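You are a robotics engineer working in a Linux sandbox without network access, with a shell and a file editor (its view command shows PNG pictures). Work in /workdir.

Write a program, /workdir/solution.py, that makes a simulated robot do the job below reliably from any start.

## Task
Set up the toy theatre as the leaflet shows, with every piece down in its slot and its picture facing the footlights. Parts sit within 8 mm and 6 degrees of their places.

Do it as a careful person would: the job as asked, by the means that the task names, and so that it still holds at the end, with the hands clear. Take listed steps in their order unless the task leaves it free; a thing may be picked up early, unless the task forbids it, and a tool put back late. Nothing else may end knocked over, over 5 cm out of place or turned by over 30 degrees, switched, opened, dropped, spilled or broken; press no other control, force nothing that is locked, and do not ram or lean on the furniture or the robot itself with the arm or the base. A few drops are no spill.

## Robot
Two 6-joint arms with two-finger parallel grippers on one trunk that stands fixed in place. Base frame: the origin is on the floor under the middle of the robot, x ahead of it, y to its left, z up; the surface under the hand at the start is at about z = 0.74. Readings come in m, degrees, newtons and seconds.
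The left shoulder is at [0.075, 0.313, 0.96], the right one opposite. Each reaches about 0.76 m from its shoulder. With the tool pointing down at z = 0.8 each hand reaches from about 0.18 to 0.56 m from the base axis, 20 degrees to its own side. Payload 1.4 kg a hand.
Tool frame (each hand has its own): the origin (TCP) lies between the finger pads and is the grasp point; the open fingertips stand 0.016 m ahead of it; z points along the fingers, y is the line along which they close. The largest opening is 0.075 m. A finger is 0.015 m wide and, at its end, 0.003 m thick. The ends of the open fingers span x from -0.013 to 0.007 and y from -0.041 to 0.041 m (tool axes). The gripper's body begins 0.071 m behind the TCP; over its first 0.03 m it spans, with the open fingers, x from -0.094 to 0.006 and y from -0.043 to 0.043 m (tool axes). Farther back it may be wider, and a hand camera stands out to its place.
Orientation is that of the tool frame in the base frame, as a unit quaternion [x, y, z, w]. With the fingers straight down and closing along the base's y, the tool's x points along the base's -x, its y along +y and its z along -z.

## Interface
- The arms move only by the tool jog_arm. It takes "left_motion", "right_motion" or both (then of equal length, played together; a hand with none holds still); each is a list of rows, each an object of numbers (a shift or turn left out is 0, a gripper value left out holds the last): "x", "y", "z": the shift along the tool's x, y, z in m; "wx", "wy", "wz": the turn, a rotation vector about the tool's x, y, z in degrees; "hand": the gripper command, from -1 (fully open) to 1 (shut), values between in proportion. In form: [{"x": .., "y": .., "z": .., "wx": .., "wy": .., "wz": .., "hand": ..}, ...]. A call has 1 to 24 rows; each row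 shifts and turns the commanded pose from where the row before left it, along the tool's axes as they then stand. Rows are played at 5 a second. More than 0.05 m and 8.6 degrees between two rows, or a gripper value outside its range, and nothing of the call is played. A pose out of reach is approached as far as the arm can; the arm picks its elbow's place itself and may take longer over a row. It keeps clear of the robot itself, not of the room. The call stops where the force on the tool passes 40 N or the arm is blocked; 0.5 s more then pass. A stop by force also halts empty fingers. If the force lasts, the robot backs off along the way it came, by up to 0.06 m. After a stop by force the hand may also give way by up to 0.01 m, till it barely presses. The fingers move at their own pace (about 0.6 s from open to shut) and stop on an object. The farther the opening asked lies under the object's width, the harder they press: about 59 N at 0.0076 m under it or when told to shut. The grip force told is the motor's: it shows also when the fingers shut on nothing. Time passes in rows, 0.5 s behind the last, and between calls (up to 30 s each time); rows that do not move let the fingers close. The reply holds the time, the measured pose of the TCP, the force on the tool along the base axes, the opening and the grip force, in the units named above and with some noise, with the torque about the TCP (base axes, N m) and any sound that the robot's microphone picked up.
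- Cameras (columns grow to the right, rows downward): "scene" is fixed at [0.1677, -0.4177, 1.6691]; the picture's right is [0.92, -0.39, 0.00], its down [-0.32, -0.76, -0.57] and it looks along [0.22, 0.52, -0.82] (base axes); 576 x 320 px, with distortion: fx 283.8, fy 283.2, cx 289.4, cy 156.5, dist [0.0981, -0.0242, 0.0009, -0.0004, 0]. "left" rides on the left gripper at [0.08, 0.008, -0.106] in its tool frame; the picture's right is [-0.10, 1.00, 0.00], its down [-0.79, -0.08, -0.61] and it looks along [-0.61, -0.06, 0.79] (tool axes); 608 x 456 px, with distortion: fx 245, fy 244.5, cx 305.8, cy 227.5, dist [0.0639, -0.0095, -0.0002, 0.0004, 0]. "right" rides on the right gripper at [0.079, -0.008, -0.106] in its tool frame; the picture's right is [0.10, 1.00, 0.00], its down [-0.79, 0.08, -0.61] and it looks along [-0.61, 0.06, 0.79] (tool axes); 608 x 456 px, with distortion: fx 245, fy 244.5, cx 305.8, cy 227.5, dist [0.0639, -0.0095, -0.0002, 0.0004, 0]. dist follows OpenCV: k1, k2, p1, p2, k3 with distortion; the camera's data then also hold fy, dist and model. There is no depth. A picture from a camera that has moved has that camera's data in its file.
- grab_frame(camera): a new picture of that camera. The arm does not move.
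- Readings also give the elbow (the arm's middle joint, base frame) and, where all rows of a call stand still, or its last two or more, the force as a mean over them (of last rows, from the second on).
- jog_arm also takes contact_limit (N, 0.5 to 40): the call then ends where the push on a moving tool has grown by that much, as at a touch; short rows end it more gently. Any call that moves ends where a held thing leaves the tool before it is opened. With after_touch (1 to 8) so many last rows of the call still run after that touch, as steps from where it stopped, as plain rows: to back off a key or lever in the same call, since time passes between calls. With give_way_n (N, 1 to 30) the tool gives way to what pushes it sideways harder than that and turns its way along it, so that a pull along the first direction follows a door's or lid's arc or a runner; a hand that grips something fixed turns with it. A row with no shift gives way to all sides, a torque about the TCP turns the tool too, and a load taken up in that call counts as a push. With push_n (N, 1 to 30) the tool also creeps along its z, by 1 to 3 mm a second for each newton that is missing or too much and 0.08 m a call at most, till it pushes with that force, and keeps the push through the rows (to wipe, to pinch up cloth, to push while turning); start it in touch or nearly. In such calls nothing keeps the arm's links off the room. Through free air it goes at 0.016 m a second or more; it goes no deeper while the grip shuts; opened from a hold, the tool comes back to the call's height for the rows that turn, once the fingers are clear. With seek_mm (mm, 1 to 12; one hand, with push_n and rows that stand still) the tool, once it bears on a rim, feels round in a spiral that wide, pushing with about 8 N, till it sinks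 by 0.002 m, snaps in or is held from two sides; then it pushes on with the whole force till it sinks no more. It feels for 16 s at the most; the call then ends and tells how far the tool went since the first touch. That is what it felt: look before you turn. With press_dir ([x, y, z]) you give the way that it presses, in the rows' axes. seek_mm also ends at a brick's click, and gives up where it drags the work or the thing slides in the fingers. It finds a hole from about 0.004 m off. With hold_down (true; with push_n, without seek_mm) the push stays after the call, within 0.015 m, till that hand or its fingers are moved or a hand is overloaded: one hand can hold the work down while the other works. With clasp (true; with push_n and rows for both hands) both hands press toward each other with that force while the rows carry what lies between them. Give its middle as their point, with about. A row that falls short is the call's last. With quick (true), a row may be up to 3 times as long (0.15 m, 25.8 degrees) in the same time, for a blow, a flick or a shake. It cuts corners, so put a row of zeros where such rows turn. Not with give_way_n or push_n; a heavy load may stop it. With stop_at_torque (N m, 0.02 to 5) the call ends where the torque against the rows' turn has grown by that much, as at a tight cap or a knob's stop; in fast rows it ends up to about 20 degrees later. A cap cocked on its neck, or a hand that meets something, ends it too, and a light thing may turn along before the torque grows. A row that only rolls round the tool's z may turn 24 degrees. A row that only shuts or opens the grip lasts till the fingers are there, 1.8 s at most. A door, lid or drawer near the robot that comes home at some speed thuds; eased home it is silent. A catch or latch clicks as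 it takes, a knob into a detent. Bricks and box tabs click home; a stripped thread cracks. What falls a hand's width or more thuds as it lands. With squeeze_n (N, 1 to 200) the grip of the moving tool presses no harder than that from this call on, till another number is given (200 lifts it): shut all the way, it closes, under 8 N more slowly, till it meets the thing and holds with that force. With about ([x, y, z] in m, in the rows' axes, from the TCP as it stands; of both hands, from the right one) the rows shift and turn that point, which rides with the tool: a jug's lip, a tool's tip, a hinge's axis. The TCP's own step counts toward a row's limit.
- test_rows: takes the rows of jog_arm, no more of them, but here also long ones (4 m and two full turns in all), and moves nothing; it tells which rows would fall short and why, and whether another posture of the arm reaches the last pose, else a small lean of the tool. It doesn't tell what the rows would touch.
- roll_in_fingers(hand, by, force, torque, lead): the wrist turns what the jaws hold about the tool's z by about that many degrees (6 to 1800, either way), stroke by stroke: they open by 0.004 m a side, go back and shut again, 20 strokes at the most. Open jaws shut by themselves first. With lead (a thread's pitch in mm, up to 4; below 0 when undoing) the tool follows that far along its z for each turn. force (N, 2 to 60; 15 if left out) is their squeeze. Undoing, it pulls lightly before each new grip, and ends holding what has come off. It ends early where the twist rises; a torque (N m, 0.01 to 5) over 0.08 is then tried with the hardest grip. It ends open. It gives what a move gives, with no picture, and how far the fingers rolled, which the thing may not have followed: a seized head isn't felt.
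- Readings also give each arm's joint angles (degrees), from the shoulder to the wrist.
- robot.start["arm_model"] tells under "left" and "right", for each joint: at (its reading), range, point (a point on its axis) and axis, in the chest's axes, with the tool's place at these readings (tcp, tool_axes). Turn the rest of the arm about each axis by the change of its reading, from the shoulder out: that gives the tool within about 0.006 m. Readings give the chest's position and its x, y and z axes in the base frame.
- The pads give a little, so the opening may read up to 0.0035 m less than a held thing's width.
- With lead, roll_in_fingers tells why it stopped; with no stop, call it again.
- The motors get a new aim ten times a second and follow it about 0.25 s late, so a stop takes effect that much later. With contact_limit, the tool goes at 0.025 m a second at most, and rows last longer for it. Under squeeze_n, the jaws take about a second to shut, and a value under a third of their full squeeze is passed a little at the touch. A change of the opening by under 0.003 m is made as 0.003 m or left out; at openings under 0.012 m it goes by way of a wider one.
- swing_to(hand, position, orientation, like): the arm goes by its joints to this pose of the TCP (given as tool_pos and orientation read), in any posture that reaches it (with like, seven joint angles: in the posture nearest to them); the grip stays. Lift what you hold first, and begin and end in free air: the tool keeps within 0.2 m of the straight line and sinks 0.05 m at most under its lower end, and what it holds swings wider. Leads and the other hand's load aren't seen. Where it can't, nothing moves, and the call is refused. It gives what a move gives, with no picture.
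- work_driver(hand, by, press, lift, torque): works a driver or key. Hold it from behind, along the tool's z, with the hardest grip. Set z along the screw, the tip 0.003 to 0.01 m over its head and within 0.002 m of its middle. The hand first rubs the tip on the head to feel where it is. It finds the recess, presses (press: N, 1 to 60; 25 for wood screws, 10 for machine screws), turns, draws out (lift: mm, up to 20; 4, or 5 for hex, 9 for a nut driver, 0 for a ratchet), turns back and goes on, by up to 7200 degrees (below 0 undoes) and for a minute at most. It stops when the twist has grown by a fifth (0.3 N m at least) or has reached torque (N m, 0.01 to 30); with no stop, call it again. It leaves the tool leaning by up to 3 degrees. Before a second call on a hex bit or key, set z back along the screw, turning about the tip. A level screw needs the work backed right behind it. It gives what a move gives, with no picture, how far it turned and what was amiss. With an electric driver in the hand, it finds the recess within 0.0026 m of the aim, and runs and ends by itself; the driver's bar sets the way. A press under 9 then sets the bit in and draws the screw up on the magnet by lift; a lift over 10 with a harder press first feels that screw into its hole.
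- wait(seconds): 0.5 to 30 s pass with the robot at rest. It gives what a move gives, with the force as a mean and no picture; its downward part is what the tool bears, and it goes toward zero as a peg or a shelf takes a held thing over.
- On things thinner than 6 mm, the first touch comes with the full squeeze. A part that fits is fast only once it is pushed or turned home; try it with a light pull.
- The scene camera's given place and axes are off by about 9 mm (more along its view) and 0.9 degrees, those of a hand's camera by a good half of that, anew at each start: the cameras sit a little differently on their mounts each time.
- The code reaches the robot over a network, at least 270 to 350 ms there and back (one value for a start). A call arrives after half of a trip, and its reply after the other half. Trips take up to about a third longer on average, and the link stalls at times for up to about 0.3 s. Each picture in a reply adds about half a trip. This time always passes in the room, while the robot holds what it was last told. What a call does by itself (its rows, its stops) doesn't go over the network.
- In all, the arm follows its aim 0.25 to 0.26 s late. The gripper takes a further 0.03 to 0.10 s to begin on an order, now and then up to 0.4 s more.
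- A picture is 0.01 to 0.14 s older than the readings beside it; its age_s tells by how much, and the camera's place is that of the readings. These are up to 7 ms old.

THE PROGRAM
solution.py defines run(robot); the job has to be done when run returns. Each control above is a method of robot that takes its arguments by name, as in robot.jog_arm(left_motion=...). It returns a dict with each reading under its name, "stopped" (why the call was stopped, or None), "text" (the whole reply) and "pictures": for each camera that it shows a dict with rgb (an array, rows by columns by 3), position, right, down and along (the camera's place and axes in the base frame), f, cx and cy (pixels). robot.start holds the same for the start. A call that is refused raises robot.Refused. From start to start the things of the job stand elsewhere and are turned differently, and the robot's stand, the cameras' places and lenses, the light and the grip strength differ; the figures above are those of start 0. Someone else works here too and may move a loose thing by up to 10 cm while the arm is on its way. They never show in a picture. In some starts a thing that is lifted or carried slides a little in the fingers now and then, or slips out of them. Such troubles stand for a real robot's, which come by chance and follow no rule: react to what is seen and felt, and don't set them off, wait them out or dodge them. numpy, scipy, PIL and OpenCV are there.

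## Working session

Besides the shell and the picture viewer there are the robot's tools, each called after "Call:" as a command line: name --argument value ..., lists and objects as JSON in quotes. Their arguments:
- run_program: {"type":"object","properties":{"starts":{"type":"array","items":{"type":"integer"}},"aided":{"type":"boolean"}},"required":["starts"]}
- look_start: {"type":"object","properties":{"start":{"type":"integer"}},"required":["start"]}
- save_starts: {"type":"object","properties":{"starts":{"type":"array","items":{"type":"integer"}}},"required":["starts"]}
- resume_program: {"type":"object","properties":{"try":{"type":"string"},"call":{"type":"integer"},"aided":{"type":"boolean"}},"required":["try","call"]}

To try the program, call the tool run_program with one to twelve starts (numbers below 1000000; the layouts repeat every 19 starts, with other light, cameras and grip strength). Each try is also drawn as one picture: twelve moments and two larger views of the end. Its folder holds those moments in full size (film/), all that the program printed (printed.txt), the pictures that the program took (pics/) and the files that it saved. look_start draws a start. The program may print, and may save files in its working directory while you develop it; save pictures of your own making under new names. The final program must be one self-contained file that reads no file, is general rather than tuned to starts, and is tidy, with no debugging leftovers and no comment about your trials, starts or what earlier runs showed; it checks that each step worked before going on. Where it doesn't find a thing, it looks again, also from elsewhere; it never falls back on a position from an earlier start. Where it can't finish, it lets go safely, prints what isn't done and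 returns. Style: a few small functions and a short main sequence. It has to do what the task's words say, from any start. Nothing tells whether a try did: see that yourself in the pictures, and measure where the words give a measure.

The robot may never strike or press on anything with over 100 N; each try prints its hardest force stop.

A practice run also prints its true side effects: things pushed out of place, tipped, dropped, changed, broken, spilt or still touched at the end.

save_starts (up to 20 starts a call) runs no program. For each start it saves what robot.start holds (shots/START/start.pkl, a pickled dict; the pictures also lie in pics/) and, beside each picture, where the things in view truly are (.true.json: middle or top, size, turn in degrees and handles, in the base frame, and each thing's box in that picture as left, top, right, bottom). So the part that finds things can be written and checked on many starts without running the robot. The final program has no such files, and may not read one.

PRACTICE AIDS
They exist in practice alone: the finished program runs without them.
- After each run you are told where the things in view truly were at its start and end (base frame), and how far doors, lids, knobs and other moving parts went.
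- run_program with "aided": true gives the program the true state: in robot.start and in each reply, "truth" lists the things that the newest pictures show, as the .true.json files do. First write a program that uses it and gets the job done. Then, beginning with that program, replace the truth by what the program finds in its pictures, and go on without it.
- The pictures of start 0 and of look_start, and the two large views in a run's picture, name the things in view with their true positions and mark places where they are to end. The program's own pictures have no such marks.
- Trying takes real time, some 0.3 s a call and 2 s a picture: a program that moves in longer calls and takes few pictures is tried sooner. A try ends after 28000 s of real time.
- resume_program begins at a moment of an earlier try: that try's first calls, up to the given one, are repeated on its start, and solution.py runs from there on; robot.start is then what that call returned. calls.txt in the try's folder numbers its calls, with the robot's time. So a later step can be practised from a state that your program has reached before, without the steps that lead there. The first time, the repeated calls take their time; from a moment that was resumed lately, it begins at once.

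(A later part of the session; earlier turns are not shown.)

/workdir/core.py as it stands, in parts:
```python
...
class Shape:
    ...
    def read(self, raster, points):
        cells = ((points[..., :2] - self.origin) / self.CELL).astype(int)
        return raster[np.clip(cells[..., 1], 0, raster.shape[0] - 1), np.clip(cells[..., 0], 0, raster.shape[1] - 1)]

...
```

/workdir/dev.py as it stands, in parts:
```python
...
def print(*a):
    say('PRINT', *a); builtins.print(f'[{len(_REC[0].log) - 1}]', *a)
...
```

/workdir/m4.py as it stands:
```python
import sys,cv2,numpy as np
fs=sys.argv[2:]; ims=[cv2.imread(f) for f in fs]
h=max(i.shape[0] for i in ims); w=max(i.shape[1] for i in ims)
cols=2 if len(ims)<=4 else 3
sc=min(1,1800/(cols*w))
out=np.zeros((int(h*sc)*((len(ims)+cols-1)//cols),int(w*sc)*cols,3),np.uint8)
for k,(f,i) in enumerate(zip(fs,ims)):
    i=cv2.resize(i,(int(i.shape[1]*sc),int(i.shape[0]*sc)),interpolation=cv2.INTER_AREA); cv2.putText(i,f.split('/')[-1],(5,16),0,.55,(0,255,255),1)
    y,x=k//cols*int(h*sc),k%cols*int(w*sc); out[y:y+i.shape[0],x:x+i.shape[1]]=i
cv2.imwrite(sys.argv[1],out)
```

Call:
run_program --starts '[23,30,24,34]'

```text
start 23: the program ran to its end; ended at 2434 s after 1221 calls; force stops 0; side effects: none; picture: runs/015_start23/film.png
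truly, at the start (base frame, m): theatre stage middle [0.408, 0.058, 0.764], turned -94.0 degrees; blue wave cutout middle [0.324, 0.411, 0.786], turned -106.0 degrees; ship cutout middle [0.414, -0.223, 0.81], turned -74.0 degrees; teal wave cutout middle [0.45, -0.347, 0.775], turned -74.0 degrees; lighthouse cutout middle [0.508, -0.331, 0.829], turned -74.0 degrees; castle cutout middle [0.399, 0.452, 0.826], turned -106.0 degrees; tree cutout middle [0.366, 0.336, 0.834], turned -106.0 degrees; cliff cutout middle [0.475, -0.215, 0.832], turned -74.0 degrees; sky backdrop middle [0.44, 0.378, 0.841], turned -106.0 degrees; theatre arch middle [0.549, -0.256, 0.858], turned -74.0 degrees; brass footlight middle [0.563, 0.364, 0.76], turned -67.0 degrees; brass footlight middle [0.267, -0.262, 0.76], turned 16.0 degrees; scenery holder middle [0.463, -0.281, 0.756], turned -74.0 degrees; scenery holder middle [0.353, 0.402, 0.756], turned -106.0 degrees
truly, at the end (base frame, m): theatre stage middle [0.408, 0.058, 0.764], turned -94.0 degrees; blue wave cutout middle [0.468, 0.055, 0.802], turned -94.0 degrees; ship cutout middle [0.434, 0.051, 0.826], turned -94.0 degrees; teal wave cutout middle [0.4, 0.059, 0.791], turned -94.0 degrees; lighthouse cutout middle [0.474, 0.143, 0.845], turned -94.0 degrees; castle cutout middle [0.462, -0.033, 0.842], turned -94.0 degrees; tree cutout middle [0.366, -0.038, 0.85], turned -94.0 degrees; cliff cutout middle [0.379, 0.161, 0.848], turned -94.0 degrees; sky backdrop middle [0.504, 0.052, 0.857], turned -94.0 degrees; theatre arch middle [0.333, 0.064, 0.874], turned -94.0 degrees; brass footlight middle [0.312, 0.125, 0.794], turned 78.0 degrees; brass footlight middle [0.304, 0.005, 0.794], turned 141.0 degrees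; scenery holder middle [0.353, 0.402, 0.756], turned -106.0 degrees; scenery holder middle [0.462, -0.281, 0.756], turned -74.0 degrees
[82] teal wave: the teal wave has shifted in the fingers
[273] castle: the castle does not go into its slot
[350] castle: the castle does not go into its slot
[428] castle: the castle does not go into its slot
[506] castle: the castle does not go into its slot
[585] castle: the castle does not go into its slot
[664] castle: the castle does not go into its slot
[741] castle: the castle does not go into its slot
[819] castle: the castle does not go into its slot
[897] castle: the castle does not go into its slot
[900] castle: the stage is not seen where it was
[979] castle: the castle does not go into its slot
[1145] sky: the sky has shifted in the fingers
[1221] The theatre is set up.
calls 1222 robot 2433 real 3456 cpu 586

start 30: the program ran to its end; ended at 876 s after 377 calls; force stops 0; side effects: none; picture: runs/015_start30/film.png
truly, at the start (base frame, m): theatre stage middle [0.464, -0.001, 0.764], turned 6.0 degrees; blue wave cutout middle [0.301, 0.298, 0.786], turned -80.0 degrees; ship cutout middle [0.332, -0.266, 0.81], turned -74.0 degrees; teal wave cutout middle [0.368, -0.39, 0.775], turned -74.0 degrees; lighthouse cutout middle [0.425, -0.374, 0.829], turned -74.0 degrees; castle cutout middle [0.35, 0.368, 0.826], turned -80.0 degrees; tree cutout middle [0.371, 0.25, 0.834], turned -80.0 degrees; cliff cutout middle [0.392, -0.258, 0.832], turned -74.0 degrees; sky backdrop middle [0.419, 0.319, 0.841], turned -80.0 degrees; theatre arch middle [0.466, -0.299, 0.858], turned -74.0 degrees; brass footlight middle [0.282, 0.519, 0.749], turned 24.0 degrees; brass footlight middle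 [0.572, -0.375, 0.76], turned 68.0 degrees; scenery holder middle [0.331, 0.304, 0.756], turned -80.0 degrees; scenery holder middle [0.38, -0.324, 0.756], turned -74.0 degrees
truly, at the end (base frame, m): theatre stage middle [0.464, -0.001, 0.764], turned 6.0 degrees; blue wave cutout middle [0.458, 0.058, 0.802], turned 6.0 degrees; ship cutout middle [0.467, 0.025, 0.826], turned 6.0 degrees; teal wave cutout middle [0.465, -0.009, 0.791], turned 6.0 degrees; lighthouse cutout middle [0.37, 0.049, 0.845], turned 6.0 degrees; castle cutout middle [0.545, 0.067, 0.842], turned 5.0 degrees; tree cutout middle [0.568, -0.027, 0.85], turned 6.0 degrees; cliff cutout middle [0.369, -0.047, 0.848], turned 6.0 degrees; sky backdrop middle [0.454, 0.094, 0.857], turned 6.0 degrees; theatre arch middle [0.472, -0.07, 0.874], turned 6.0 degrees; brass footlight middle [0.534, -0.095, 0.794], turned 123.0 degrees; brass footlight middle [0.415, -0.107, 0.794], turned -125.0 degrees; scenery holder middle [0.38, -0.324, 0.756], turned -74.0 degrees; scenery holder middle [0.331, 0.304, 0.756], turned -80.0 degrees
[69] second footlight: the second footlight has shifted in the fingers
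[74] second footlight: the second footlight is not seen in the hand
[352] arch: the right arm was stopped: out of reach
[377] The theatre is set up.
calls 378 robot 875 real 952 cpu 156

start 24: the program ran to its end; ended at 1876 s after 1218 calls; force stops 0; side effects: none; picture: runs/015_start24/film.png
truly, at the start (base frame, m): theatre stage middle [0.425, 0.0, 0.764], turned -85.0 degrees; blue wave cutout middle [0.339, 0.327, 0.786], turned -78.0 degrees; ship cutout middle [0.311, -0.29, 0.81], turned -80.0 degrees; teal wave cutout middle [0.334, -0.417, 0.775], turned -80.0 degrees; lighthouse cutout middle [0.393, -0.406, 0.829], turned -80.0 degrees; castle cutout middle [0.385, 0.398, 0.826], turned -78.0 degrees; tree cutout middle [0.41, 0.281, 0.834], turned -78.0 degrees; cliff cutout middle [0.372, -0.288, 0.832], turned -80.0 degrees; sky backdrop middle [0.456, 0.352, 0.841], turned -78.0 degrees; theatre arch middle [0.441, -0.336, 0.858], turned -80.0 degrees; brass footlight middle [0.248, -0.161, 0.76], turned 13.0 degrees; scenery holder middle [0.368, 0.333, 0.756], turned -78.0 degrees; scenery holder middle [0.353, -0.353, 0.756], turned -80.0 degrees
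truly, at the end (base frame, m): theatre stage middle [0.426, 0.0, 0.764], turned -85.0 degrees; blue wave cutout middle [0.324, 0.347, 0.786], turned -79.0 degrees; ship cutout middle [0.311, -0.29, 0.81], turned -80.0 degrees; teal wave cutout middle [0.266, -0.089, 0.742], turned -53.0 degrees; lighthouse cutout middle [0.393, -0.406, 0.829], turned -80.0 degrees; castle cutout middle [0.371, 0.417, 0.826], turned -79.0 degrees; tree cutout middle [0.394, 0.299, 0.834], turned -79.0 degrees; cliff cutout middle [0.372, -0.288, 0.832], turned -80.0 degrees; sky backdrop middle [0.442, 0.369, 0.841], turned -79.0 degrees; theatre arch middle [0.441, -0.336, 0.858], turned -80.0 degrees; brass footlight middle [0.321, 0.051, 0.794], turned 61.0 degrees; brass footlight middle [0.331, -0.069, 0.794], turned 109.0 degrees; scenery holder middle [0.353, 0.352, 0.756], turned -79.0 degrees; scenery holder middle [0.353, -0.352, 0.756], turned -80.0 degrees
[185] teal wave: the teal wave does not go into its slot
[262] teal wave: the teal wave does not go into its slot
[339] teal wave: the teal wave does not go into its slot
[416] teal wave: the teal wave does not go into its slot
[494] teal wave: the teal wave does not go into its slot
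[572] teal wave: the teal wave does not go into its slot
[650] teal wave: the teal wave does not go into its slot
[727] teal wave: the teal wave does not go into its slot
[805] teal wave: the teal wave does not go into its slot
[883] teal wave: the teal wave does not go into its slot
[964] teal wave: the teal wave does not go into its slot
[968] teal wave: the teal wave has shifted in the fingers
[1048] teal wave: the teal wave does not go into its slot
[1125] teal wave: the teal wave does not go into its slot
[1207] teal wave: the teal wave does not go into its slot
[1218] Not done: teal wave, blue wave, ship, castle, lighthouse, tree, cliff, sky, arch
calls 1219 robot 1876 real 2781 cpu 409

start 34: the program ran to its end; ended at 629 s after 220 calls; force stops 0; side effects: none; picture: runs/015_start34/film.png
truly, at the start (base frame, m): theatre stage middle [0.409, 0.156, 0.764], turned -93.0 degrees; blue wave cutout middle [0.36, 0.489, 0.786], turned -78.0 degrees; ship cutout middle [0.356, -0.113, 0.81], turned -103.0 degrees; teal wave cutout middle [0.327, -0.239, 0.775], turned -103.0 degrees; lighthouse cutout middle [0.385, -0.252, 0.829], turned -103.0 degrees; castle cutout middle [0.406, 0.56, 0.826], turned -78.0 degrees; tree cutout middle [0.431, 0.443, 0.834], turned -78.0 degrees; cliff cutout middle [0.413, -0.135, 0.832], turned -103.0 degrees; sky backdrop middle [0.478, 0.514, 0.841], turned -78.0 degrees; theatre arch middle [0.457, -0.207, 0.858], turned -103.0 degrees; brass footlight middle [0.236, 0.507, 0.749], turned 108.0 degrees; brass footlight middle [0.585, 0.043, 0.76], turned 34.0 degrees; scenery holder middle [0.37, -0.187, 0.756], turned -103.0 degrees; scenery holder middle [0.39, 0.495, 0.756], turned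 -78.0 degrees
truly, at the end (base frame, m): theatre stage middle [0.409, 0.156, 0.764], turned -93.0 degrees; blue wave cutout middle [0.36, 0.489, 0.786], turned -78.0 degrees; ship cutout middle [0.356, -0.113, 0.81], turned -103.0 degrees; teal wave cutout middle [0.327, -0.239, 0.775], turned -103.0 degrees; lighthouse cutout middle [0.385, -0.252, 0.829], turned -103.0 degrees; castle cutout middle [0.406, 0.56, 0.826], turned -78.0 degrees; tree cutout middle [0.431, 0.443, 0.834], turned -78.0 degrees; cliff cutout middle [0.413, -0.135, 0.832], turned -103.0 degrees; sky backdrop middle [0.478, 0.514, 0.841], turned -78.0 degrees; theatre arch middle [0.457, -0.207, 0.858], turned -103.0 degrees; brass footlight middle [0.197, 0.421, 0.749], turned -93.0 degrees; brass footlight middle [0.307, 0.101, 0.794], turned 101.0 degrees; scenery holder middle [0.39, 0.495, 0.756], turned -78.0 degrees; scenery holder middle [0.37, -0.187, 0.756], turned -103.0 degrees
[86] second footlight: the second footlight is not seen where it was
[91] second footlight: the second footlight is not seen where it was
[97] second footlight: the second footlight is not seen where it was
[102] second footlight: the second footlight is not seen where it was
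[107] second footlight: the second footlight is not seen where it was
[112] second footlight: the second footlight is not seen where it was
[117] second footlight: the second footlight is not seen where it was
[122] second footlight: the second footlight is not seen where it was
[124] second footlight: the left arm was stopped: out of reach
[129] second footlight: the second footlight is not seen where it was
[134] second footlight: the second footlight is not seen where it was
[150] second footlight: the right arm was stopped: stopped in row 6 (right hand): the arm was blocked; the commanded pose is now the measured one
[182] second footlight: the second footlight is not seen where it was
[207] second footlight: the second footlight is not seen where it was
[212] second footlight: the second footlight is not seen where it was
[218] second footlight: the second footlight is not seen where it was
[220] Not done: second footlight, teal wave, blue wave, ship, castle, lighthouse, tree, cliff, sky, arch
calls 221 robot 629 real 560 cpu 192
```

```bash
cd /workdir && awk '/TAKE  teal/{f=1} f' runs/015_start24/dev.txt | head -62 | cut -c1-220
```

```text
[99 234s] TAKE  teal wave
[99 234s]   first_grip  teal wave -> (6.56 right 95) cpu 0.1
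[99 234s]   grip [36. 28.  0.] z [-0.17 -0.98  0.  ] y [-0. -0. -1.]
[99 234s] GRASP  right teal wave 95 [0. 0. 0.]
[102 241s] look right right h:0.90 
[104 243s] look right right h:0.89 
[105 246s]   line right miss [0.2 0.7 0.4] [ 0.1  0.1 -0.1] F [0.0, 0.1, 1.1]
[106 247s]   got [ 0.9  0.  -0.   0.   0.1  0. ] gap 0.0042
[106 247s] HOLD right teal wave [35. 28.  0.]
[107 250s]   line right miss [ 0.2 -0.9 -1.1] [-0.1 -0.3 -0. ] F [0.2, -0.5, -1.3]
[107 250s] INSERT  right teal wave stage [ 0. -8.  0.]
[110 263s] look right stage:0.96 leaflet:1.00  grip[0. 0. 0. 0. 0. 0.] seat[-4.5 50.2 -4.   1.  -0.1 -2.1]
[112 269s] look left stage:0.83 right h:0.99 left ho:1.00 leaflet:0.80 teal wa:0.90  grip[-1.2 -0.  -1.1  0.1  2.  -0.1] seat[-5.  47.9 -4.4  1.  -0.3 -0. ]
[114 271s] look right stage:0.98 leaflet:0.97  grip[-1.2 -0.  -1.1  0.1  2.  -0.1] seat[ 0.2 31.6  2.8 -0.2  0.7  0.1]
[115 274s]   line right miss [ 0.5 -0.4  0.1] [-0.  -0.1  0.1] F [0.6, 0.5, 1.4]
[116 274s] look left stage:0.81 right h:1.00 left ho:1.00 leaflet:0.75 teal wa:0.93  grip[-0.7 -0.1 -0.8  0.2  2.3 -0.2] seat[ 1.3 27.2 -1.   0.1 -0.3  0.4]
[117 277s]   line right miss [0.7 1.1 6.1] [-0.3  0.1 -0.4] F [-0.9, 0.3, 3.4]
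[118 277s] look left stage:0.65 right h:0.99 left ho:1.00 leaflet:0.77 teal wa:0.91  grip[-0.1 -0.1 -0.7  0.2  2.4 -0.2] seat[-0.2 18.4 -1.6  0.5  0.2 -0. ]
[118 277s]   raised teal wave [417.  -2. 806.] [415.  -2. 788.] -> 0.0184 cpu 0.0
[118 277s]   raised teal wave [417.  -2. 806.] [415.  -2. 788.] -> 0.0184 cpu 0.0
[119 280s]   line right miss [ 0.6 -0.7 -0.3] [-0.1 -0.1 -0. ] F [0.0, -0.4, -2.1]
[120 280s] look right stage:0.99 leaflet:0.99  grip[-0.2 -0.1 -0.6  0.2  2.3 -0.2] seat[ 1.6 32.6 -1.2  0.2  0.2  0.2]
[121 282s]   line right miss [-0.1  1.  -1.4] [0.2 0.1 0.1] F [2.1, 0.9, 0.8]
[122 282s] look left stage:0.81 right h:1.00 left ho:1.00 leaflet:0.76 teal wa:0.92  grip[ 0.  -0.1 -0.6  0.3  2.4 -0.3] seat[-0.7 25.8 -0.8 -0.1 -0.1 -0.1]
[123 285s]   line right miss [ 2.  -0.6  6.3] [-0.5 -0.  -0.2] F [-2.3, -1.1, 4.2]
[124 285s] look left stage:0.64 right h:1.00 left ho:1.00 leaflet:0.75 teal wa:0.91  grip[-0.5 -0.1 -0.7  0.3  2.4 -0.3] seat[-0.  18.4 -2.2  0.6  0.  -0. ]
[124 285s]   raised teal wave [418.  -2. 806.] [415.  -2. 788.] -> 0.0184 cpu 0.0
[124 285s]   raised teal wave [418.  -2. 806.] [415.  -2. 788.] -> 0.0184 cpu 0.0
[125 288s]   line right miss [ 0.5 -0.6 -1. ] [-0.   0.1  0.1] F [-1.0, -0.1, -1.5]
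[126 288s] look right stage:0.99 leaflet:0.94  grip[-0.4 -0.1 -0.6  0.3  2.4 -0.3] seat[ 1.  32.4 -1.2  0.2  0.1  0. ]
[127 291s]   line right miss [-1.3 -0.  -1.8] [ 0.4 -0.2 -0.3] F [-2.6, -2.7, 0.5]
[128 291s] look left stage:0.82 right h:0.99 left ho:1.00 leaflet:0.76 teal wa:0.95  grip[ 0.4 -0.1 -0.8  0.4  2.5 -0.3] seat[ 0.1 25.   0.7 -0.2  0.2  0.2]
[129 294s]   line right miss [1.7 0.3 7.1] [-0.1  0.4  0.2] F [1.4, 0.1, 4.1]
[130 294s] look left stage:0.63 right h:1.00 left ho:1.00 leaflet:0.76 teal wa:0.93  grip[ 0.5 -0.1 -0.8  0.4  2.4 -0.3] seat[-1.3 19.6 -2.4  0.2 -0.3 -0.5]
[130 294s]   raised teal wave [418.  -1. 808.] [415.  -2. 788.] -> 0.0199 cpu 0.0
[130 294s]   raised teal wave [418.  -1. 808.] [415.  -2. 788.] -> 0.0199 cpu 0.0
[131 297s]   line right miss [2.1 0.4 0.1] [-0.1  0.  -0.1] F [1.8, 0.6, -2.0]
[132 297s] look right stage:0.98 leaflet:0.95  grip[ 0.1 -0.1 -0.8  0.4  2.4 -0.3] seat[-0.3 32.9 -4.1 -0.  -0.3 -0.4]
[133 299s]   line right miss [1.6 0.9 2.2] [-0.5 -0.  -0.5] F [3.6, 2.0, -1.3]
[134 299s] look left stage:0.82 right h:0.99 left ho:1.00 leaflet:0.76 teal wa:0.95  grip[-0.2 -0.1 -0.7  0.4  2.3 -0.3] seat[-0.2 29.6 -3.3  0.8  0.3 -0.1]
[135 302s]   line right miss [1.9 0.  3.9] [-0.4  0.4  0.6] F [-0.7, 0.5, 1.3]
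[136 302s] look left stage:0.61 right h:1.00 left ho:1.00 leaflet:0.75 teal wa:0.92  grip[-0.9 -0.1 -1.   0.5  2.4 -0.4] seat[-0.  15.7 -2.9  0.2 -0.6 -0.3]
[136 302s]   raised teal wave [418.  -2. 804.] [415.  -3. 788.] -> 0.0159 cpu 0.0
[136 302s]   raised teal wave [418.  -2. 804.] [415.  -3. 788.] -> 0.0159 cpu 0.0
[137 306s]   line right miss [ 0.9  0.  -1.3] [ 0.1 -0.   0.1] F [-0.5, 0.6, -2.3]
[138 306s] look right stage:0.98 leaflet:0.96  grip[-0.7 -0.1 -0.9  0.5  2.4 -0.4] seat[ 0.5 31.8 -2.3 -0.2 -0.5 -0.1]
[139 308s]   line right miss [ 0.6 -0.1  0.4] [-0.2 -0.1 -0. ] F [4.0, 1.9, -1.5]
[140 308s] look left stage:0.79 right h:1.00 left ho:1.00 leaflet:0.75 teal wa:0.92  grip[ 0.6 -0.2 -0.8  0.5  2.4 -0.4] seat[ 1.6 27.6 -0.3  0.4 -0.1  0.1]
[141 312s]   line right miss [-0.1 -0.1  9.8] [ 0.1 -0.1  0.2] F [1.2, -0.6, 6.7]
[142 312s] look left right h:1.00 stage:0.75 left ho:1.00 leaflet:0.75 teal wa:0.94  grip[ 0.8 -0.2 -0.8  0.5  2.5 -0.4] seat[ 0.2 21.8  1.3 -0.1 -0.2  0.2]
[142 312s]   raised teal wave [414.  -3. 810.] [415.  -3. 788.] -> 0.0219 cpu 0.0
[142 312s]   raised teal wave [414.  -3. 810.] [415.  -3. 788.] -> 0.0219 cpu 0.0
[143 314s]   line right miss [ 0.8 -1.5 -1.2] [0.1 0.2 0.2] F [-0.6, -0.1, -2.0]
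[144 314s] look right stage:0.99 leaflet:0.92  grip[ 0.7 -0.2 -0.7  0.5  2.5 -0.4] seat[ 2.  31.8  2.1 -0.7 -0.2  0.2]
[145 317s]   line right miss [-0.   1.  -1.3] [ 0.4 -0.1  0. ] F [-3.0, -2.6, -0.3]
[146 317s] look left stage:0.79 right h:0.99 left ho:1.00 leaflet:0.76 teal wa:0.94  grip[ 0.8 -0.2 -0.6  0.6  2.5 -0.4] seat[-1.9 26.  -2.1 -0.3  0.   0.1]
[147 320s]   line right miss [ 1.  -1.   7.4] [-0.3  0.2  0.1] F [-0.3, -1.5, 4.8]
[148 320s] look left stage:0.63 right h:0.99 left ho:1.00 leaflet:0.77 teal wa:0.95  grip[ 0.1 -0.2 -0.6  0.6  2.5 -0.4] seat[-1.2 19.7 -2.9  0.3 -0.1 -0.2]
[148 320s]   raised teal wave [418.  -1. 808.] [415.  -3. 788.] -> 0.0198 cpu 0.0
[148 320s]   raised teal wave [418.  -1. 808.] [415.  -3. 788.] -> 0.0198 cpu 0.0
[149 323s]   line right miss [-0.2 -0.8 -1.9] [-0.   0.1  0. ] F [0.4, 0.6, -1.7]
[150 323s] look right stage:0.92 leaflet:0.95  grip[-0.1 -0.2 -0.6  0.6  2.5 -0.4] seat[ 0.3 30.9 -1.6  0.  -0.1 -0.1]
```

```bash
cd /workdir && python3 m4.py tmp/m.jpg runs/015_start24/v114_right.jpg runs/015_start24/v116_left.jpg runs/015_start24/v118_left.jpg runs/015_start24/v136_left.jpg; grep "raised teal" runs/015_start24/dev.txt | awk '{print $1, $(NF-2)}' | uniq | awk '{printf "%.0f ", $2*1000}'; echo; grep "raised castle" runs/015_start23/dev.txt | awk '{print $1, $(NF-2)}' | uniq | awk '{printf "%.0f ", $2*1000}'
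```

```text
18 18 20 16 22 20 19 20 19 22 20 22 20 21 20 22 22 20 23 22 19 22 22 22 22 21 21 20 22 20 22 21 20 22 21 19 22 20 20 22 22 20 20 22 20 22 21 20 20 20 19 22 22 19 22 22 20 22 23 22 22 22 22 21 22 20 22 22 22 22 22 20 22 19 19 22 22 21 21 22 21 22 22 22 22 22 21 22 22 21 22 22 19 22 22 20 23 22 21 22 22 20 21 22 21 22 22 22 21 20 20 20 22 20 22 22 20 22 22 22 21 21 21 22 22 21 22 22 20 22 22 22 21 21 20 20 20 19 21 21 18 20 21 20 20 21 20 20 20 19 21 20 18 20 20 20 22 22 22 22 22 22 22 22 20 22 22 20 
19 22 19 23 22 19 22 19 22 22 19 23 19 22 19 23 19 19 23 19 21 22 19 23 19 19 19 19 19 19 22 19 21 22 19 23 19 19 19 19 22 19 23 19 22 22 19 23 19 19 19 21 19 19 22 19 22 22 18 22 19 19 19 19 19 18 20 19 22 19 18 22 19 18 18 20 19 18 19 19 20 20 18 22 18 19 19 20 19 18 20 18 22 20 18 20 19 18 18 20 19 21 19 19 22 20 18 20 19 19 19 21 19 18 22 19 22 22 18 21 14 -1 -0 
```

View /workdir/tmp/m.jpg

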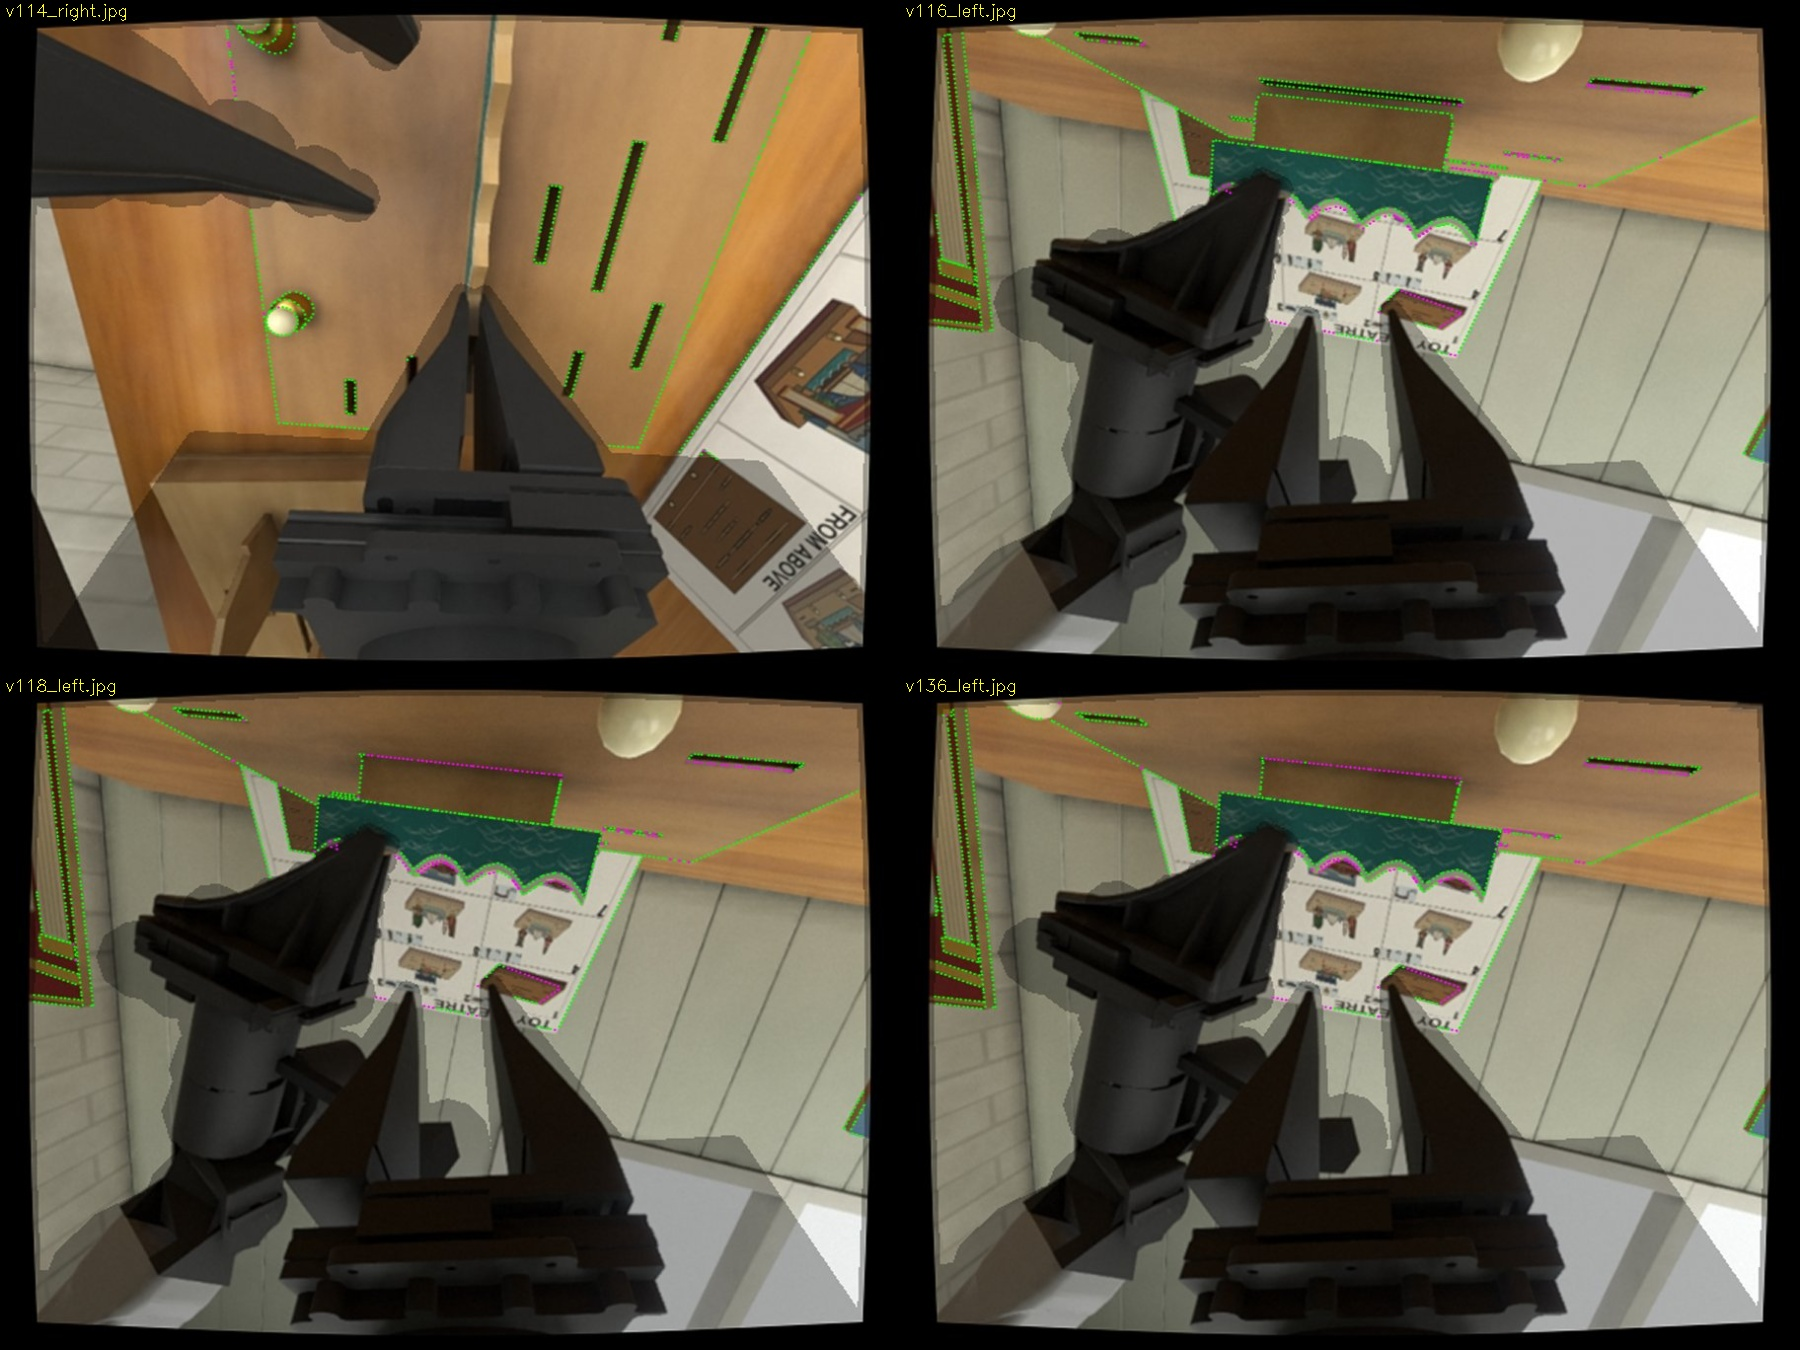

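```bash
cd /workdir && cat > tmp/tap.py <<'E'
import sys,re
for run in sys.argv[1:]:
    L=open(f'/workdir/runs/{run}/dev.txt').read().splitlines(); print('=====',run); n=0
    for i,l in enumerate(L):
        if 'INSERT' in l: print(' '.join(l.split()[:1]+l.split()[3:]), '|', G); n=0
        if '  grip [' in l: G=l.split('grip')[1]
        if 'raised' in l and 'look' in L[i-1] and 'line' in L[i-2]:
            n+=1
            if n<=12: print('    ',re.sub(r' +',' ',L[i-1].split('seat')[-1]),'F',L[i-2].split('F')[-1],'miss',re.sub(r' +',' ',L[i-2].split('miss')[1].split('F')[0]))
E
python3 tmp/tap.py 015_start23 | head -62 | cut -c1-170; python3 tmp/tap.py 015_start23 | tail -32 | cut -c1-170
```

```text
===== 015_start23
[26 right first footlight stage [ 60. -100. 0.] |  [ 0. 20.  0.] z [ 0. -1.  0.] y [0. 0. 1.]
     [ -0.3 4.2 1.2 -0.3 -140.2 0.4] F  [-0.3, 0.1, 1.5] miss  [ 0.5 -0.9 0.6] [-0. 0.1 0.5] 
[49 left second footlight stage [ -60. -100. 0.] |  [ 0. 20.  0.] z [ 0. -1.  0.] y [0. 0. 1.]
     [ -0.2 3.4 0.6 -0.2 -119.9 0.2] F  [-1.6, 1.9, 1.3] miss  [-0.4 0.2 -0.8] [ 0.1 -0. -0. ] 
[76 right teal wave stage [ 0. -8. 0.] |  [-12.  24.   0.] z [-0.17 -0.98  0.  ] y [0. 0. 1.]
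[83 right teal wave right holder [ 60. -30. 0.] |  [-12.  24.   0.] z [-0.17 -0.98  0.  ] y [0. 0. 1.]
     [ 0.4 21.7 -1.6 0.3 0. 0.2] F  [-0.9, 0.0, 6.6] miss  [-1.9 0.1 9.6] [ 0.4 0.3 -0.1] 
     [ 0.5 11.9 0.3 -0.1 0.1 0.3] F  [0.6, -0.3, 1.2] miss  [0.2 0.6 0. ] [-0.1 0.2 -0.1] 
[114 right teal wave stage [ 0. -8. 0.] |  [16. 28.  0.] z [-0.17 -0.98  0.  ] y [0. 0. 1.]
     [-0.6 11.9 -0.9 0.4 -0. 0. ] F  [-2.0, -1.3, 0.9] miss  [ 0.4 1. -0.2] [ 0.2 -0.2 -0.1] 
[140 left blue wave stage [ 0. 60. 0.] |  [ 0. 40.  0.] z [ 0.5  -0.87  0.  ] y [0. 0. 1.]
     [-0.5 12.6 -1.3 0.4 -0.2 0.4] F  [0.4, 0.2, 1.4] miss  [ 0.5 -0.1 0.8] [0.1 0.3 0.4] 
[167 left ship stage [ 5. 26. 0.] |  [ 0. 76.  0.] z [ 0.77 -0.64  0.  ] y [-0. -0. -1.]
     [ 0.4 12.6 -0.3 0.2 0.2 0.3] F  [3.6, -0.5, 1.2] miss  [0.2 0.4 0.8] [-0.3 -0.4 0.1] 
[191 left castle stage [88. 60. 0.] |  [  0. 128.  17.] z [ 0.   -0.34 -0.94] y [-1.  0.  0.]
     [-0. 18.8 -0.8 0.1 0.2 0.3] F  [-0.2, -0.2, 3.7] miss  [ 0. -1.2 6.7] [-0.1 -0.3 -0.6] 
     [ 6.2 21.8 -2.9 0.8 0.1 1.3] F  [-1.0, 0.4, 4.0] miss  [ 2.5 -2.4 9.4] [ 0.3 -1. -1. ] 
     [-0.6 19. -1.7 0.5 0.2 0.2] F  [-0.7, 0.3, 3.8] miss  [ 0.5 -1.1 7. ] [-0.1 -0.6 -0.3] 
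     [ 7. 22.4 -4.2 0.9 0.1 1.3] F  [-0.8, -0.5, 3.5] miss  [ 1.6 -2.1 10.1] [ 0.2 -1.3 -0.9] 
     [ 4.5 21.8 -1.1 0.4 0. 1.1] F  [-1.7, 1.9, 4.0] miss  [ 2. -2.1 9.2] [ 0.3 -1. -0.8] 
     [-0.7 18.8 -2. 0.1 0.1 0.3] F  [-1.5, 2.1, 3.5] miss  [ 0.3 -0.1 6.4] [ 0. -0.6 -0.3] 
     [ 4.9 22.3 -3.6 1. 0.4 0.7] F  [-0.1, -0.9, 3.1] miss  [ 1.5 -1.8 9.1] [-0.1 -1.1 -0.6] 
     [-0.4 19. -1. 0.5 0.1 0.4] F  [-1.1, -0.2, 3.6] miss  [ 0.9 -1.2 6.3] [ 0.1 -0.4 -0.4] 
     [ 1.1 21.5 -3.1 -0.2 0.3 0.1] F  [-2.1, 0.6, 4.1] miss  [ 0.4 -0.7 8.8] [-0.2 -0.9 -0.2] 
     [ 4.9 21.9 -0.8 0.6 -0.1 1. ] F  [-1.3, 0.1, 3.4] miss  [ 1.8 -2.1 9.1] [ 0.4 -0.9 -0.8] 
     [-1.4 18.9 -1.3 -0.1 0.2 0.2] F  [-1.4, 0.3, 3.7] miss  [ 0.5 -0.9 6.2] [-0.1 -0.3 -0.2] 
     [ 8. 22.5 -5. 0.7 0.2 1.2] F  [0.0, -0.5, 4.6] miss  [ 1.9 -3. 9.9] [ 0.3 -1. -1.2] 
[274 left castle stage [88. 60. 0.] |  [  0. 128.  17.] z [ 0.   -0.34 -0.94] y [-1.  0.  0.]
     [-0. 19.2 -1.3 0.3 0.3 0. ] F  [-1.0, 1.1, 3.2] miss  [-0.2 -1.6 6.5] [-0. -0.6 -0.2] 
     [ 5.3 21.8 -2.7 0.5 0.1 1.2] F  [-0.5, -0.3, 3.4] miss  [ 1.9 -2.1 9.4] [ 0.1 -1.1 -1. ] 
     [-0. 19.2 -1.2 0.1 0.4 0.3] F  [-0.8, 0.5, 4.7] miss  [ 0.5 -0.8 7.1] [-0.3 -0.4 -0.4] 
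     [ 6.3 22.5 -4.7 0.7 0.3 1.5] F  [-0.3, 0.6, 3.8] miss  [ 1.9 -2.4 9.9] [ 0.2 -0.9 -1.5] 
     [ 0. 19. -0.7 0.6 -0.1 0.1] F  [-0.1, 0.7, 3.2] miss  [ 0.5 -0.7 5.9] [ 0.2 -0.5 0. ] 
     [-1.4 19. -1.2 -0.1 0.1 -0. ] F  [-1.6, 1.3, 2.8] miss  [-0.6 -0.2 6.6] [-0. -0.5 0. ] 
     [ 7.1 22.5 -3.4 0.6 0.2 1.4] F  [0.2, 1.4, 3.4] miss  [ 2. -2.4 9.6] [ 0.3 -0.8 -1.3] 
     [-0.9 19.1 -0.7 0.6 0.3 0.4] F  [0.0, 1.0, 3.6] miss  [-0.4 -1.8 6.1] [ 0.1 -0.4 -0.5] 
     [ 1. 20.5 -1.8 -0.2 0.6 0.5] F  [-0.1, 0.3, 4.2] miss  [-0.6 -0.1 7.6] [-0.3 -0.4 -0.7] 
     [ 5.4 21.8 -1. 0.7 0.1 1.1] F  [-0.9, -0.4, 3.8] miss  [ 1.7 -2.3 9.5] [ 0.3 -0.8 -1. ] 
     [-1.5 18.8 -1.1 -0.1 -0.1 0.4] F  [-1.2, 1.3, 3.8] miss  [ 0.2 -0.1 6.2] [ 0.1 -0.5 -0.3] 
     [ 7.3 22.4 -3.7 0.6 0.3 1.4] F  [-1.3, 0.5, 4.5] miss  [ 1. -1. 9.7] [ 0.1 -0.7 -1.3] 
[351 left castle stage [88. 60. 0.] |  [  0. 128.  17.] z [ 0.   -0.34 -0.94] y [-1.  0.  0.]
     [-0.5 19.1 -1.1 0.3 0.2 0.1] F  [-1.1, 0.6, 3.7] miss  [-0.2 -0.6 6.6] [ 0. -0.4 -0.2] 
     [-0.3 18.9 -0.8 0.6 0.1 -0. ] F  [-1.0, 0.4, 3.6] miss  [-1.2 -0.5 4.9] [ 0.1 -0.4 0.1] 
     [ 0. 18.8 -0.7 0.4 -0.1 0.4] F  [-1.0, 1.0, 4.0] miss  [-0.3 -0.1 6.3] [ 0.2 -0.5 -0.3] 
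     [ 0.4 19.3 -0.8 0.3 -0. -0. ] F  [-1.1, 0.8, 4.2] miss  [-0.7 -0.5 6.7] [ 0.2 -0.5 -0.1] 
     [ 0. 19.3 -1. 0.7 0.5 0.4] F  [-1.2, 1.7, 4.2] miss  [1. 0.3 7.1] [-0.4 -0.7 -0.5] 
     [-1. 18.7 -1.1 -0.1 -0.1 -0.1] F  [-0.9, 0.0, 3.2] miss  [0.1 0.2 6.2] [-0. -0.3 0.2] 
     [ 6.9 22.2 -3.1 1.1 0.1 1.4] F  [-1.3, 1.3, 5.3] miss  [ 0.6 -2.8 9.1] [ 0.4 -1. -1.3] 
     [ 0. 18.9 -0.6 0.6 0. 0.7] F  [-1.8, 1.5, 4.2] miss  [ 0.1 -1. 5.4] [ 0.2 -0.6 -0.6] 
     [ 1.3 21.3 -2.3 -0.4 0.5 0.5] F  [-1.8, 1.0, 3.8] miss  [0.6 0.1 8.5] [-0.3 -0.6 -0.6] 
     [ 5.8 21.8 -1.5 1.1 0.2 1.3] F  [0.0, 0.7, 3.5] miss  [ 1.2 -2.6 9.4] [ 0.2 -1. -1.2] 
     [-1.3 18.8 -1.2 -0.5 -0. 0.2] F  [-0.6, 0.2, 4.1] miss  [ 1.1 -1. 6.2] [ 0.1 -0.6 -0.2] 
     [ 8. 22.4 -4.7 0.9 0.4 1.5] F  [-0.2, 0.7, 4.7] miss  [ 1.3 -2.5 9.5] [ 0. -1. -1.6] 
[429 left castle stage [88. 60. 0.] |  [  0. 128.  17.] z [ 0.   -0.34 -0.94] y [-1.  0.  0.]
     [ 0.2 18.9 -0.9 0.2 0.1 -0. ] F  [-0.4, 1.3, 3.2] miss  [-0.1 -0.9 6.6] [-0. -0.4 -0. ] 
     [ 0.1 19.1 -1.2 -0.1 0.6 0.2] F  [-1.6, 2.2, 3.4] miss  [ 1.5 -0.1 6.9] [-0.5 -0.5 -0.3] 
     [-0.1 18.8 -0.7 0.2 -0.1 0. ] F  [0.1, 0.1, 3.7] miss  [-0.1 -1.6 6.3] [ 0.3 -0.5 -0. ] 
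     [ 0.2 19.1 -1.2 -0.2 0.2 0. ] F  [-1.0, 1.1, 4.1] miss  [1. 0.8 6.6] [-0.2 -0.4 -0. ] 
     [ 3.9 21.7 -1.9 0.8 0.3 1.4] F  [0.2, 1.3, 3.2] miss  [ 1.9 -1.1 9.2] [-0.1 -0.8 -1.3] 
     [-0.6 18.8 -0.9 -0.3 0. 0.1] F  [-2.5, 1.1, 3.1] miss  [-0.3 -0.4 6.5] [-0. -0.5 -0.1] 
     [ 5.6 22.4 -3.5 1.1 0.6 1.5] F  [-1.2, 1.5, 4.5] miss  [ 1.4 -1. 9.4] [-0.2 -1.2 -1.6] 
     [-1.5 18. -1.4 -0.1 -0.3 0.4] F  [-1.5, 0.0, 3.4] miss  [ 0.1 -0.3 5.7] [ 0.3 -0.5 -0.3] 
     [ 1. 19.9 -0.8 0.1 1.2 0.7] F  [0.6, 0.4, 3.9] miss  [-0.4 1.9 7.5] [-0.9 -0.9 -0.8] 
[898 left castle stage [88. 60. 0.] |  [  0. 128.  17.] z [ 0.   -0.34 -0.94] y [-1.  0.  0.]
[902 left castle stage [88. 60. 0.] |  [  0. 128.  17.] z [ 0.   -0.34 -0.94] y [-1.  0.  0.]
     [ 0.2 18.6 -1. 0.1 0.1 0.4] F  [-0.6, 1.0, 4.1] miss  [0.4 0.3 6.4] [-0. -0.4 -0.4] 
     [-0.2 18.7 -1.3 0. 0.5 0.8] F  [-1.0, 0.4, 3.4] miss  [1.3 1.9 7. ] [-0.5 -0.7 -0.8] 
     [-0.9 18.8 -0.5 0.2 0.1 0.4] F  [-0.6, 1.1, 3.8] miss  [-0.3 -0. 6.3] [ 0. -0.5 -0.5] 
     [ 1.5 20.7 -1.8 -0.1 0.5 1. ] F  [-1.0, 1.4, 4.6] miss  [0.9 0.8 8.5] [-0.4 -1. -1.1] 
     [ 0.6 19. -0.1 0.5 0.2 0.5] F  [-1.4, 2.6, 4.4] miss  [ 0.2 -0.5 6.8] [-0.1 -0.8 -0.6] 
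     [-0.2 18.3 -1.4 0. 0.2 0.6] F  [-1.2, 1.7, 3.7] miss  [-0.6 0.5 6.2] [-0.2 -0.4 -0.6] 
     [ 5.5 21.7 -2.5 0.8 0.1 1.2] F  [0.3, 1.5, 3.6] miss  [ 0.9 -1.4 9. ] [ 0. -0.9 -1.2] 
     [-1. 18.7 -0.1 1. 0.1 0.7] F  [-0.5, 1.1, 3.2] miss  [-1.6 -0.5 5.2] [ 0. -0.4 -0.6] 
     [ 5.4 21.8 -4.1 0.8 -0.1 1.4] F  [-1.1, 1.3, 3.5] miss  [ 0.3 -1.8 9.3] [ 0.2 -1. -1.4] 
     [ 5. 21.4 -0.6 0.9 0. 1.6] F  [-1.3, 0.7, 4.6] miss  [ 1. -0.6 8.3] [-0. -0.9 -1.5] 
     [-1.5 18.2 -1.1 0.2 -0.2 0.3] F  [0.0, 0.4, 3.7] miss  [-0.7 -0.8 6.1] [ 0.2 -0.6 -0.3] 
     [ 1.8 21. -1.9 0.2 0.3 0.3] F  [-2.0, 5.6, 3.9] miss  [0.6 0.9 8.7] [-0.2 -0.6 -0.4] 
[1012 left castle stage [88. 60. 0.] |  [-12. 112.   0.] z [ 0.77 -0.64  0.  ] y [-0. -0. -1.]
     [ 0.4 14. -2.1 0.4 -0.1 0.3] F  [1.3, 0.1, 2.2] miss  [ 0.3 -0.4 0.6] [-0.1 -0.1 0.3] 
[1037 right lighthouse right holder [-71. -30. 0.] |  [ -4. 116.   0.] z [ 0.17 -0.98  0.  ] y [-0. -0. -1.]
     [-0.7 12.3 -0.7 0.1 -0.1 -0.1] F  [0.6, -0.4, 1.2] miss  [-0.1 1.4 0.2] [0. 0.2 0. ] 
[1064 left lighthouse stage [-88. 60. 0.] |  [-4. 80.  0.] z [ 0.77 -0.64  0.  ] y [-0. -0. -1.]
     [-0.7 10.9 -1.3 0.2 -0. 0. ] F  [0.0, -0.5, 0.3] miss  [ 0.5 0.6 -1.6] [-0. 0. 0.1] 
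[1088 right tree stage [100. -36. 0.] |  [ 12. 120.   0.] z [-0.94 -0.34  0.  ] y [0. 0. 1.]
     [ 0.4 10.6 0.4 0. -0.2 0.1] F  [0.7, -1.7, 1.7] miss  [-0.3 -0.3 -1.5] [0.2 0.1 0. ] 
[1114 left cliff stage [-100. -36. 0.] |  [-12. 128.   0.] z [ 0.77 -0.64  0.  ] y [-0. -0. -1.]
     [-1. 12.4 -0.9 -0.5 -0.3 -0.2] F  [-0.5, 0.8, 0.8] miss  [1.6 0.2 0.1] [ 0.6 0.1 -0.3] 
[1139 left sky stage [ 0. 96. 0.] |  [ 76. 152.   0.] z [ 0.34 -0.94  0.  ] y [0. 0. 1.]
[1173 left sky stage [ 0. 96. 0.] |  [  0. 148.   0.] z [ 0.77 -0.64  0.  ] y [-0. -0. -1.]
     [-1.3 21.5 2.2 -0.2 0.4 0. ] F  [6.2, -0.8, 4.6] miss  [-1.9 0.6 9.2] [-0.2 -0. -0.2] 
     [-0.5 10. -0.9 0. -0.1 -0.2] F  [4.2, -0.3, 0.0] miss  [ 1. 0.5 -1. ] [0. 0.2 0.2] 
[1204 left arch stage [ 0. -72. 0.] |  [-124.  160.    0.] z [ 0.77 -0.64  0.  ] y [-0. -0. -1.]
     [-0.9 12. -0.4 -0.3 -0.1 -0.1] F  [0.6, 0.6, 1.2] miss  [ 0.8 0.5 -0.5] [ 0.3 -0. -0.3] 
```

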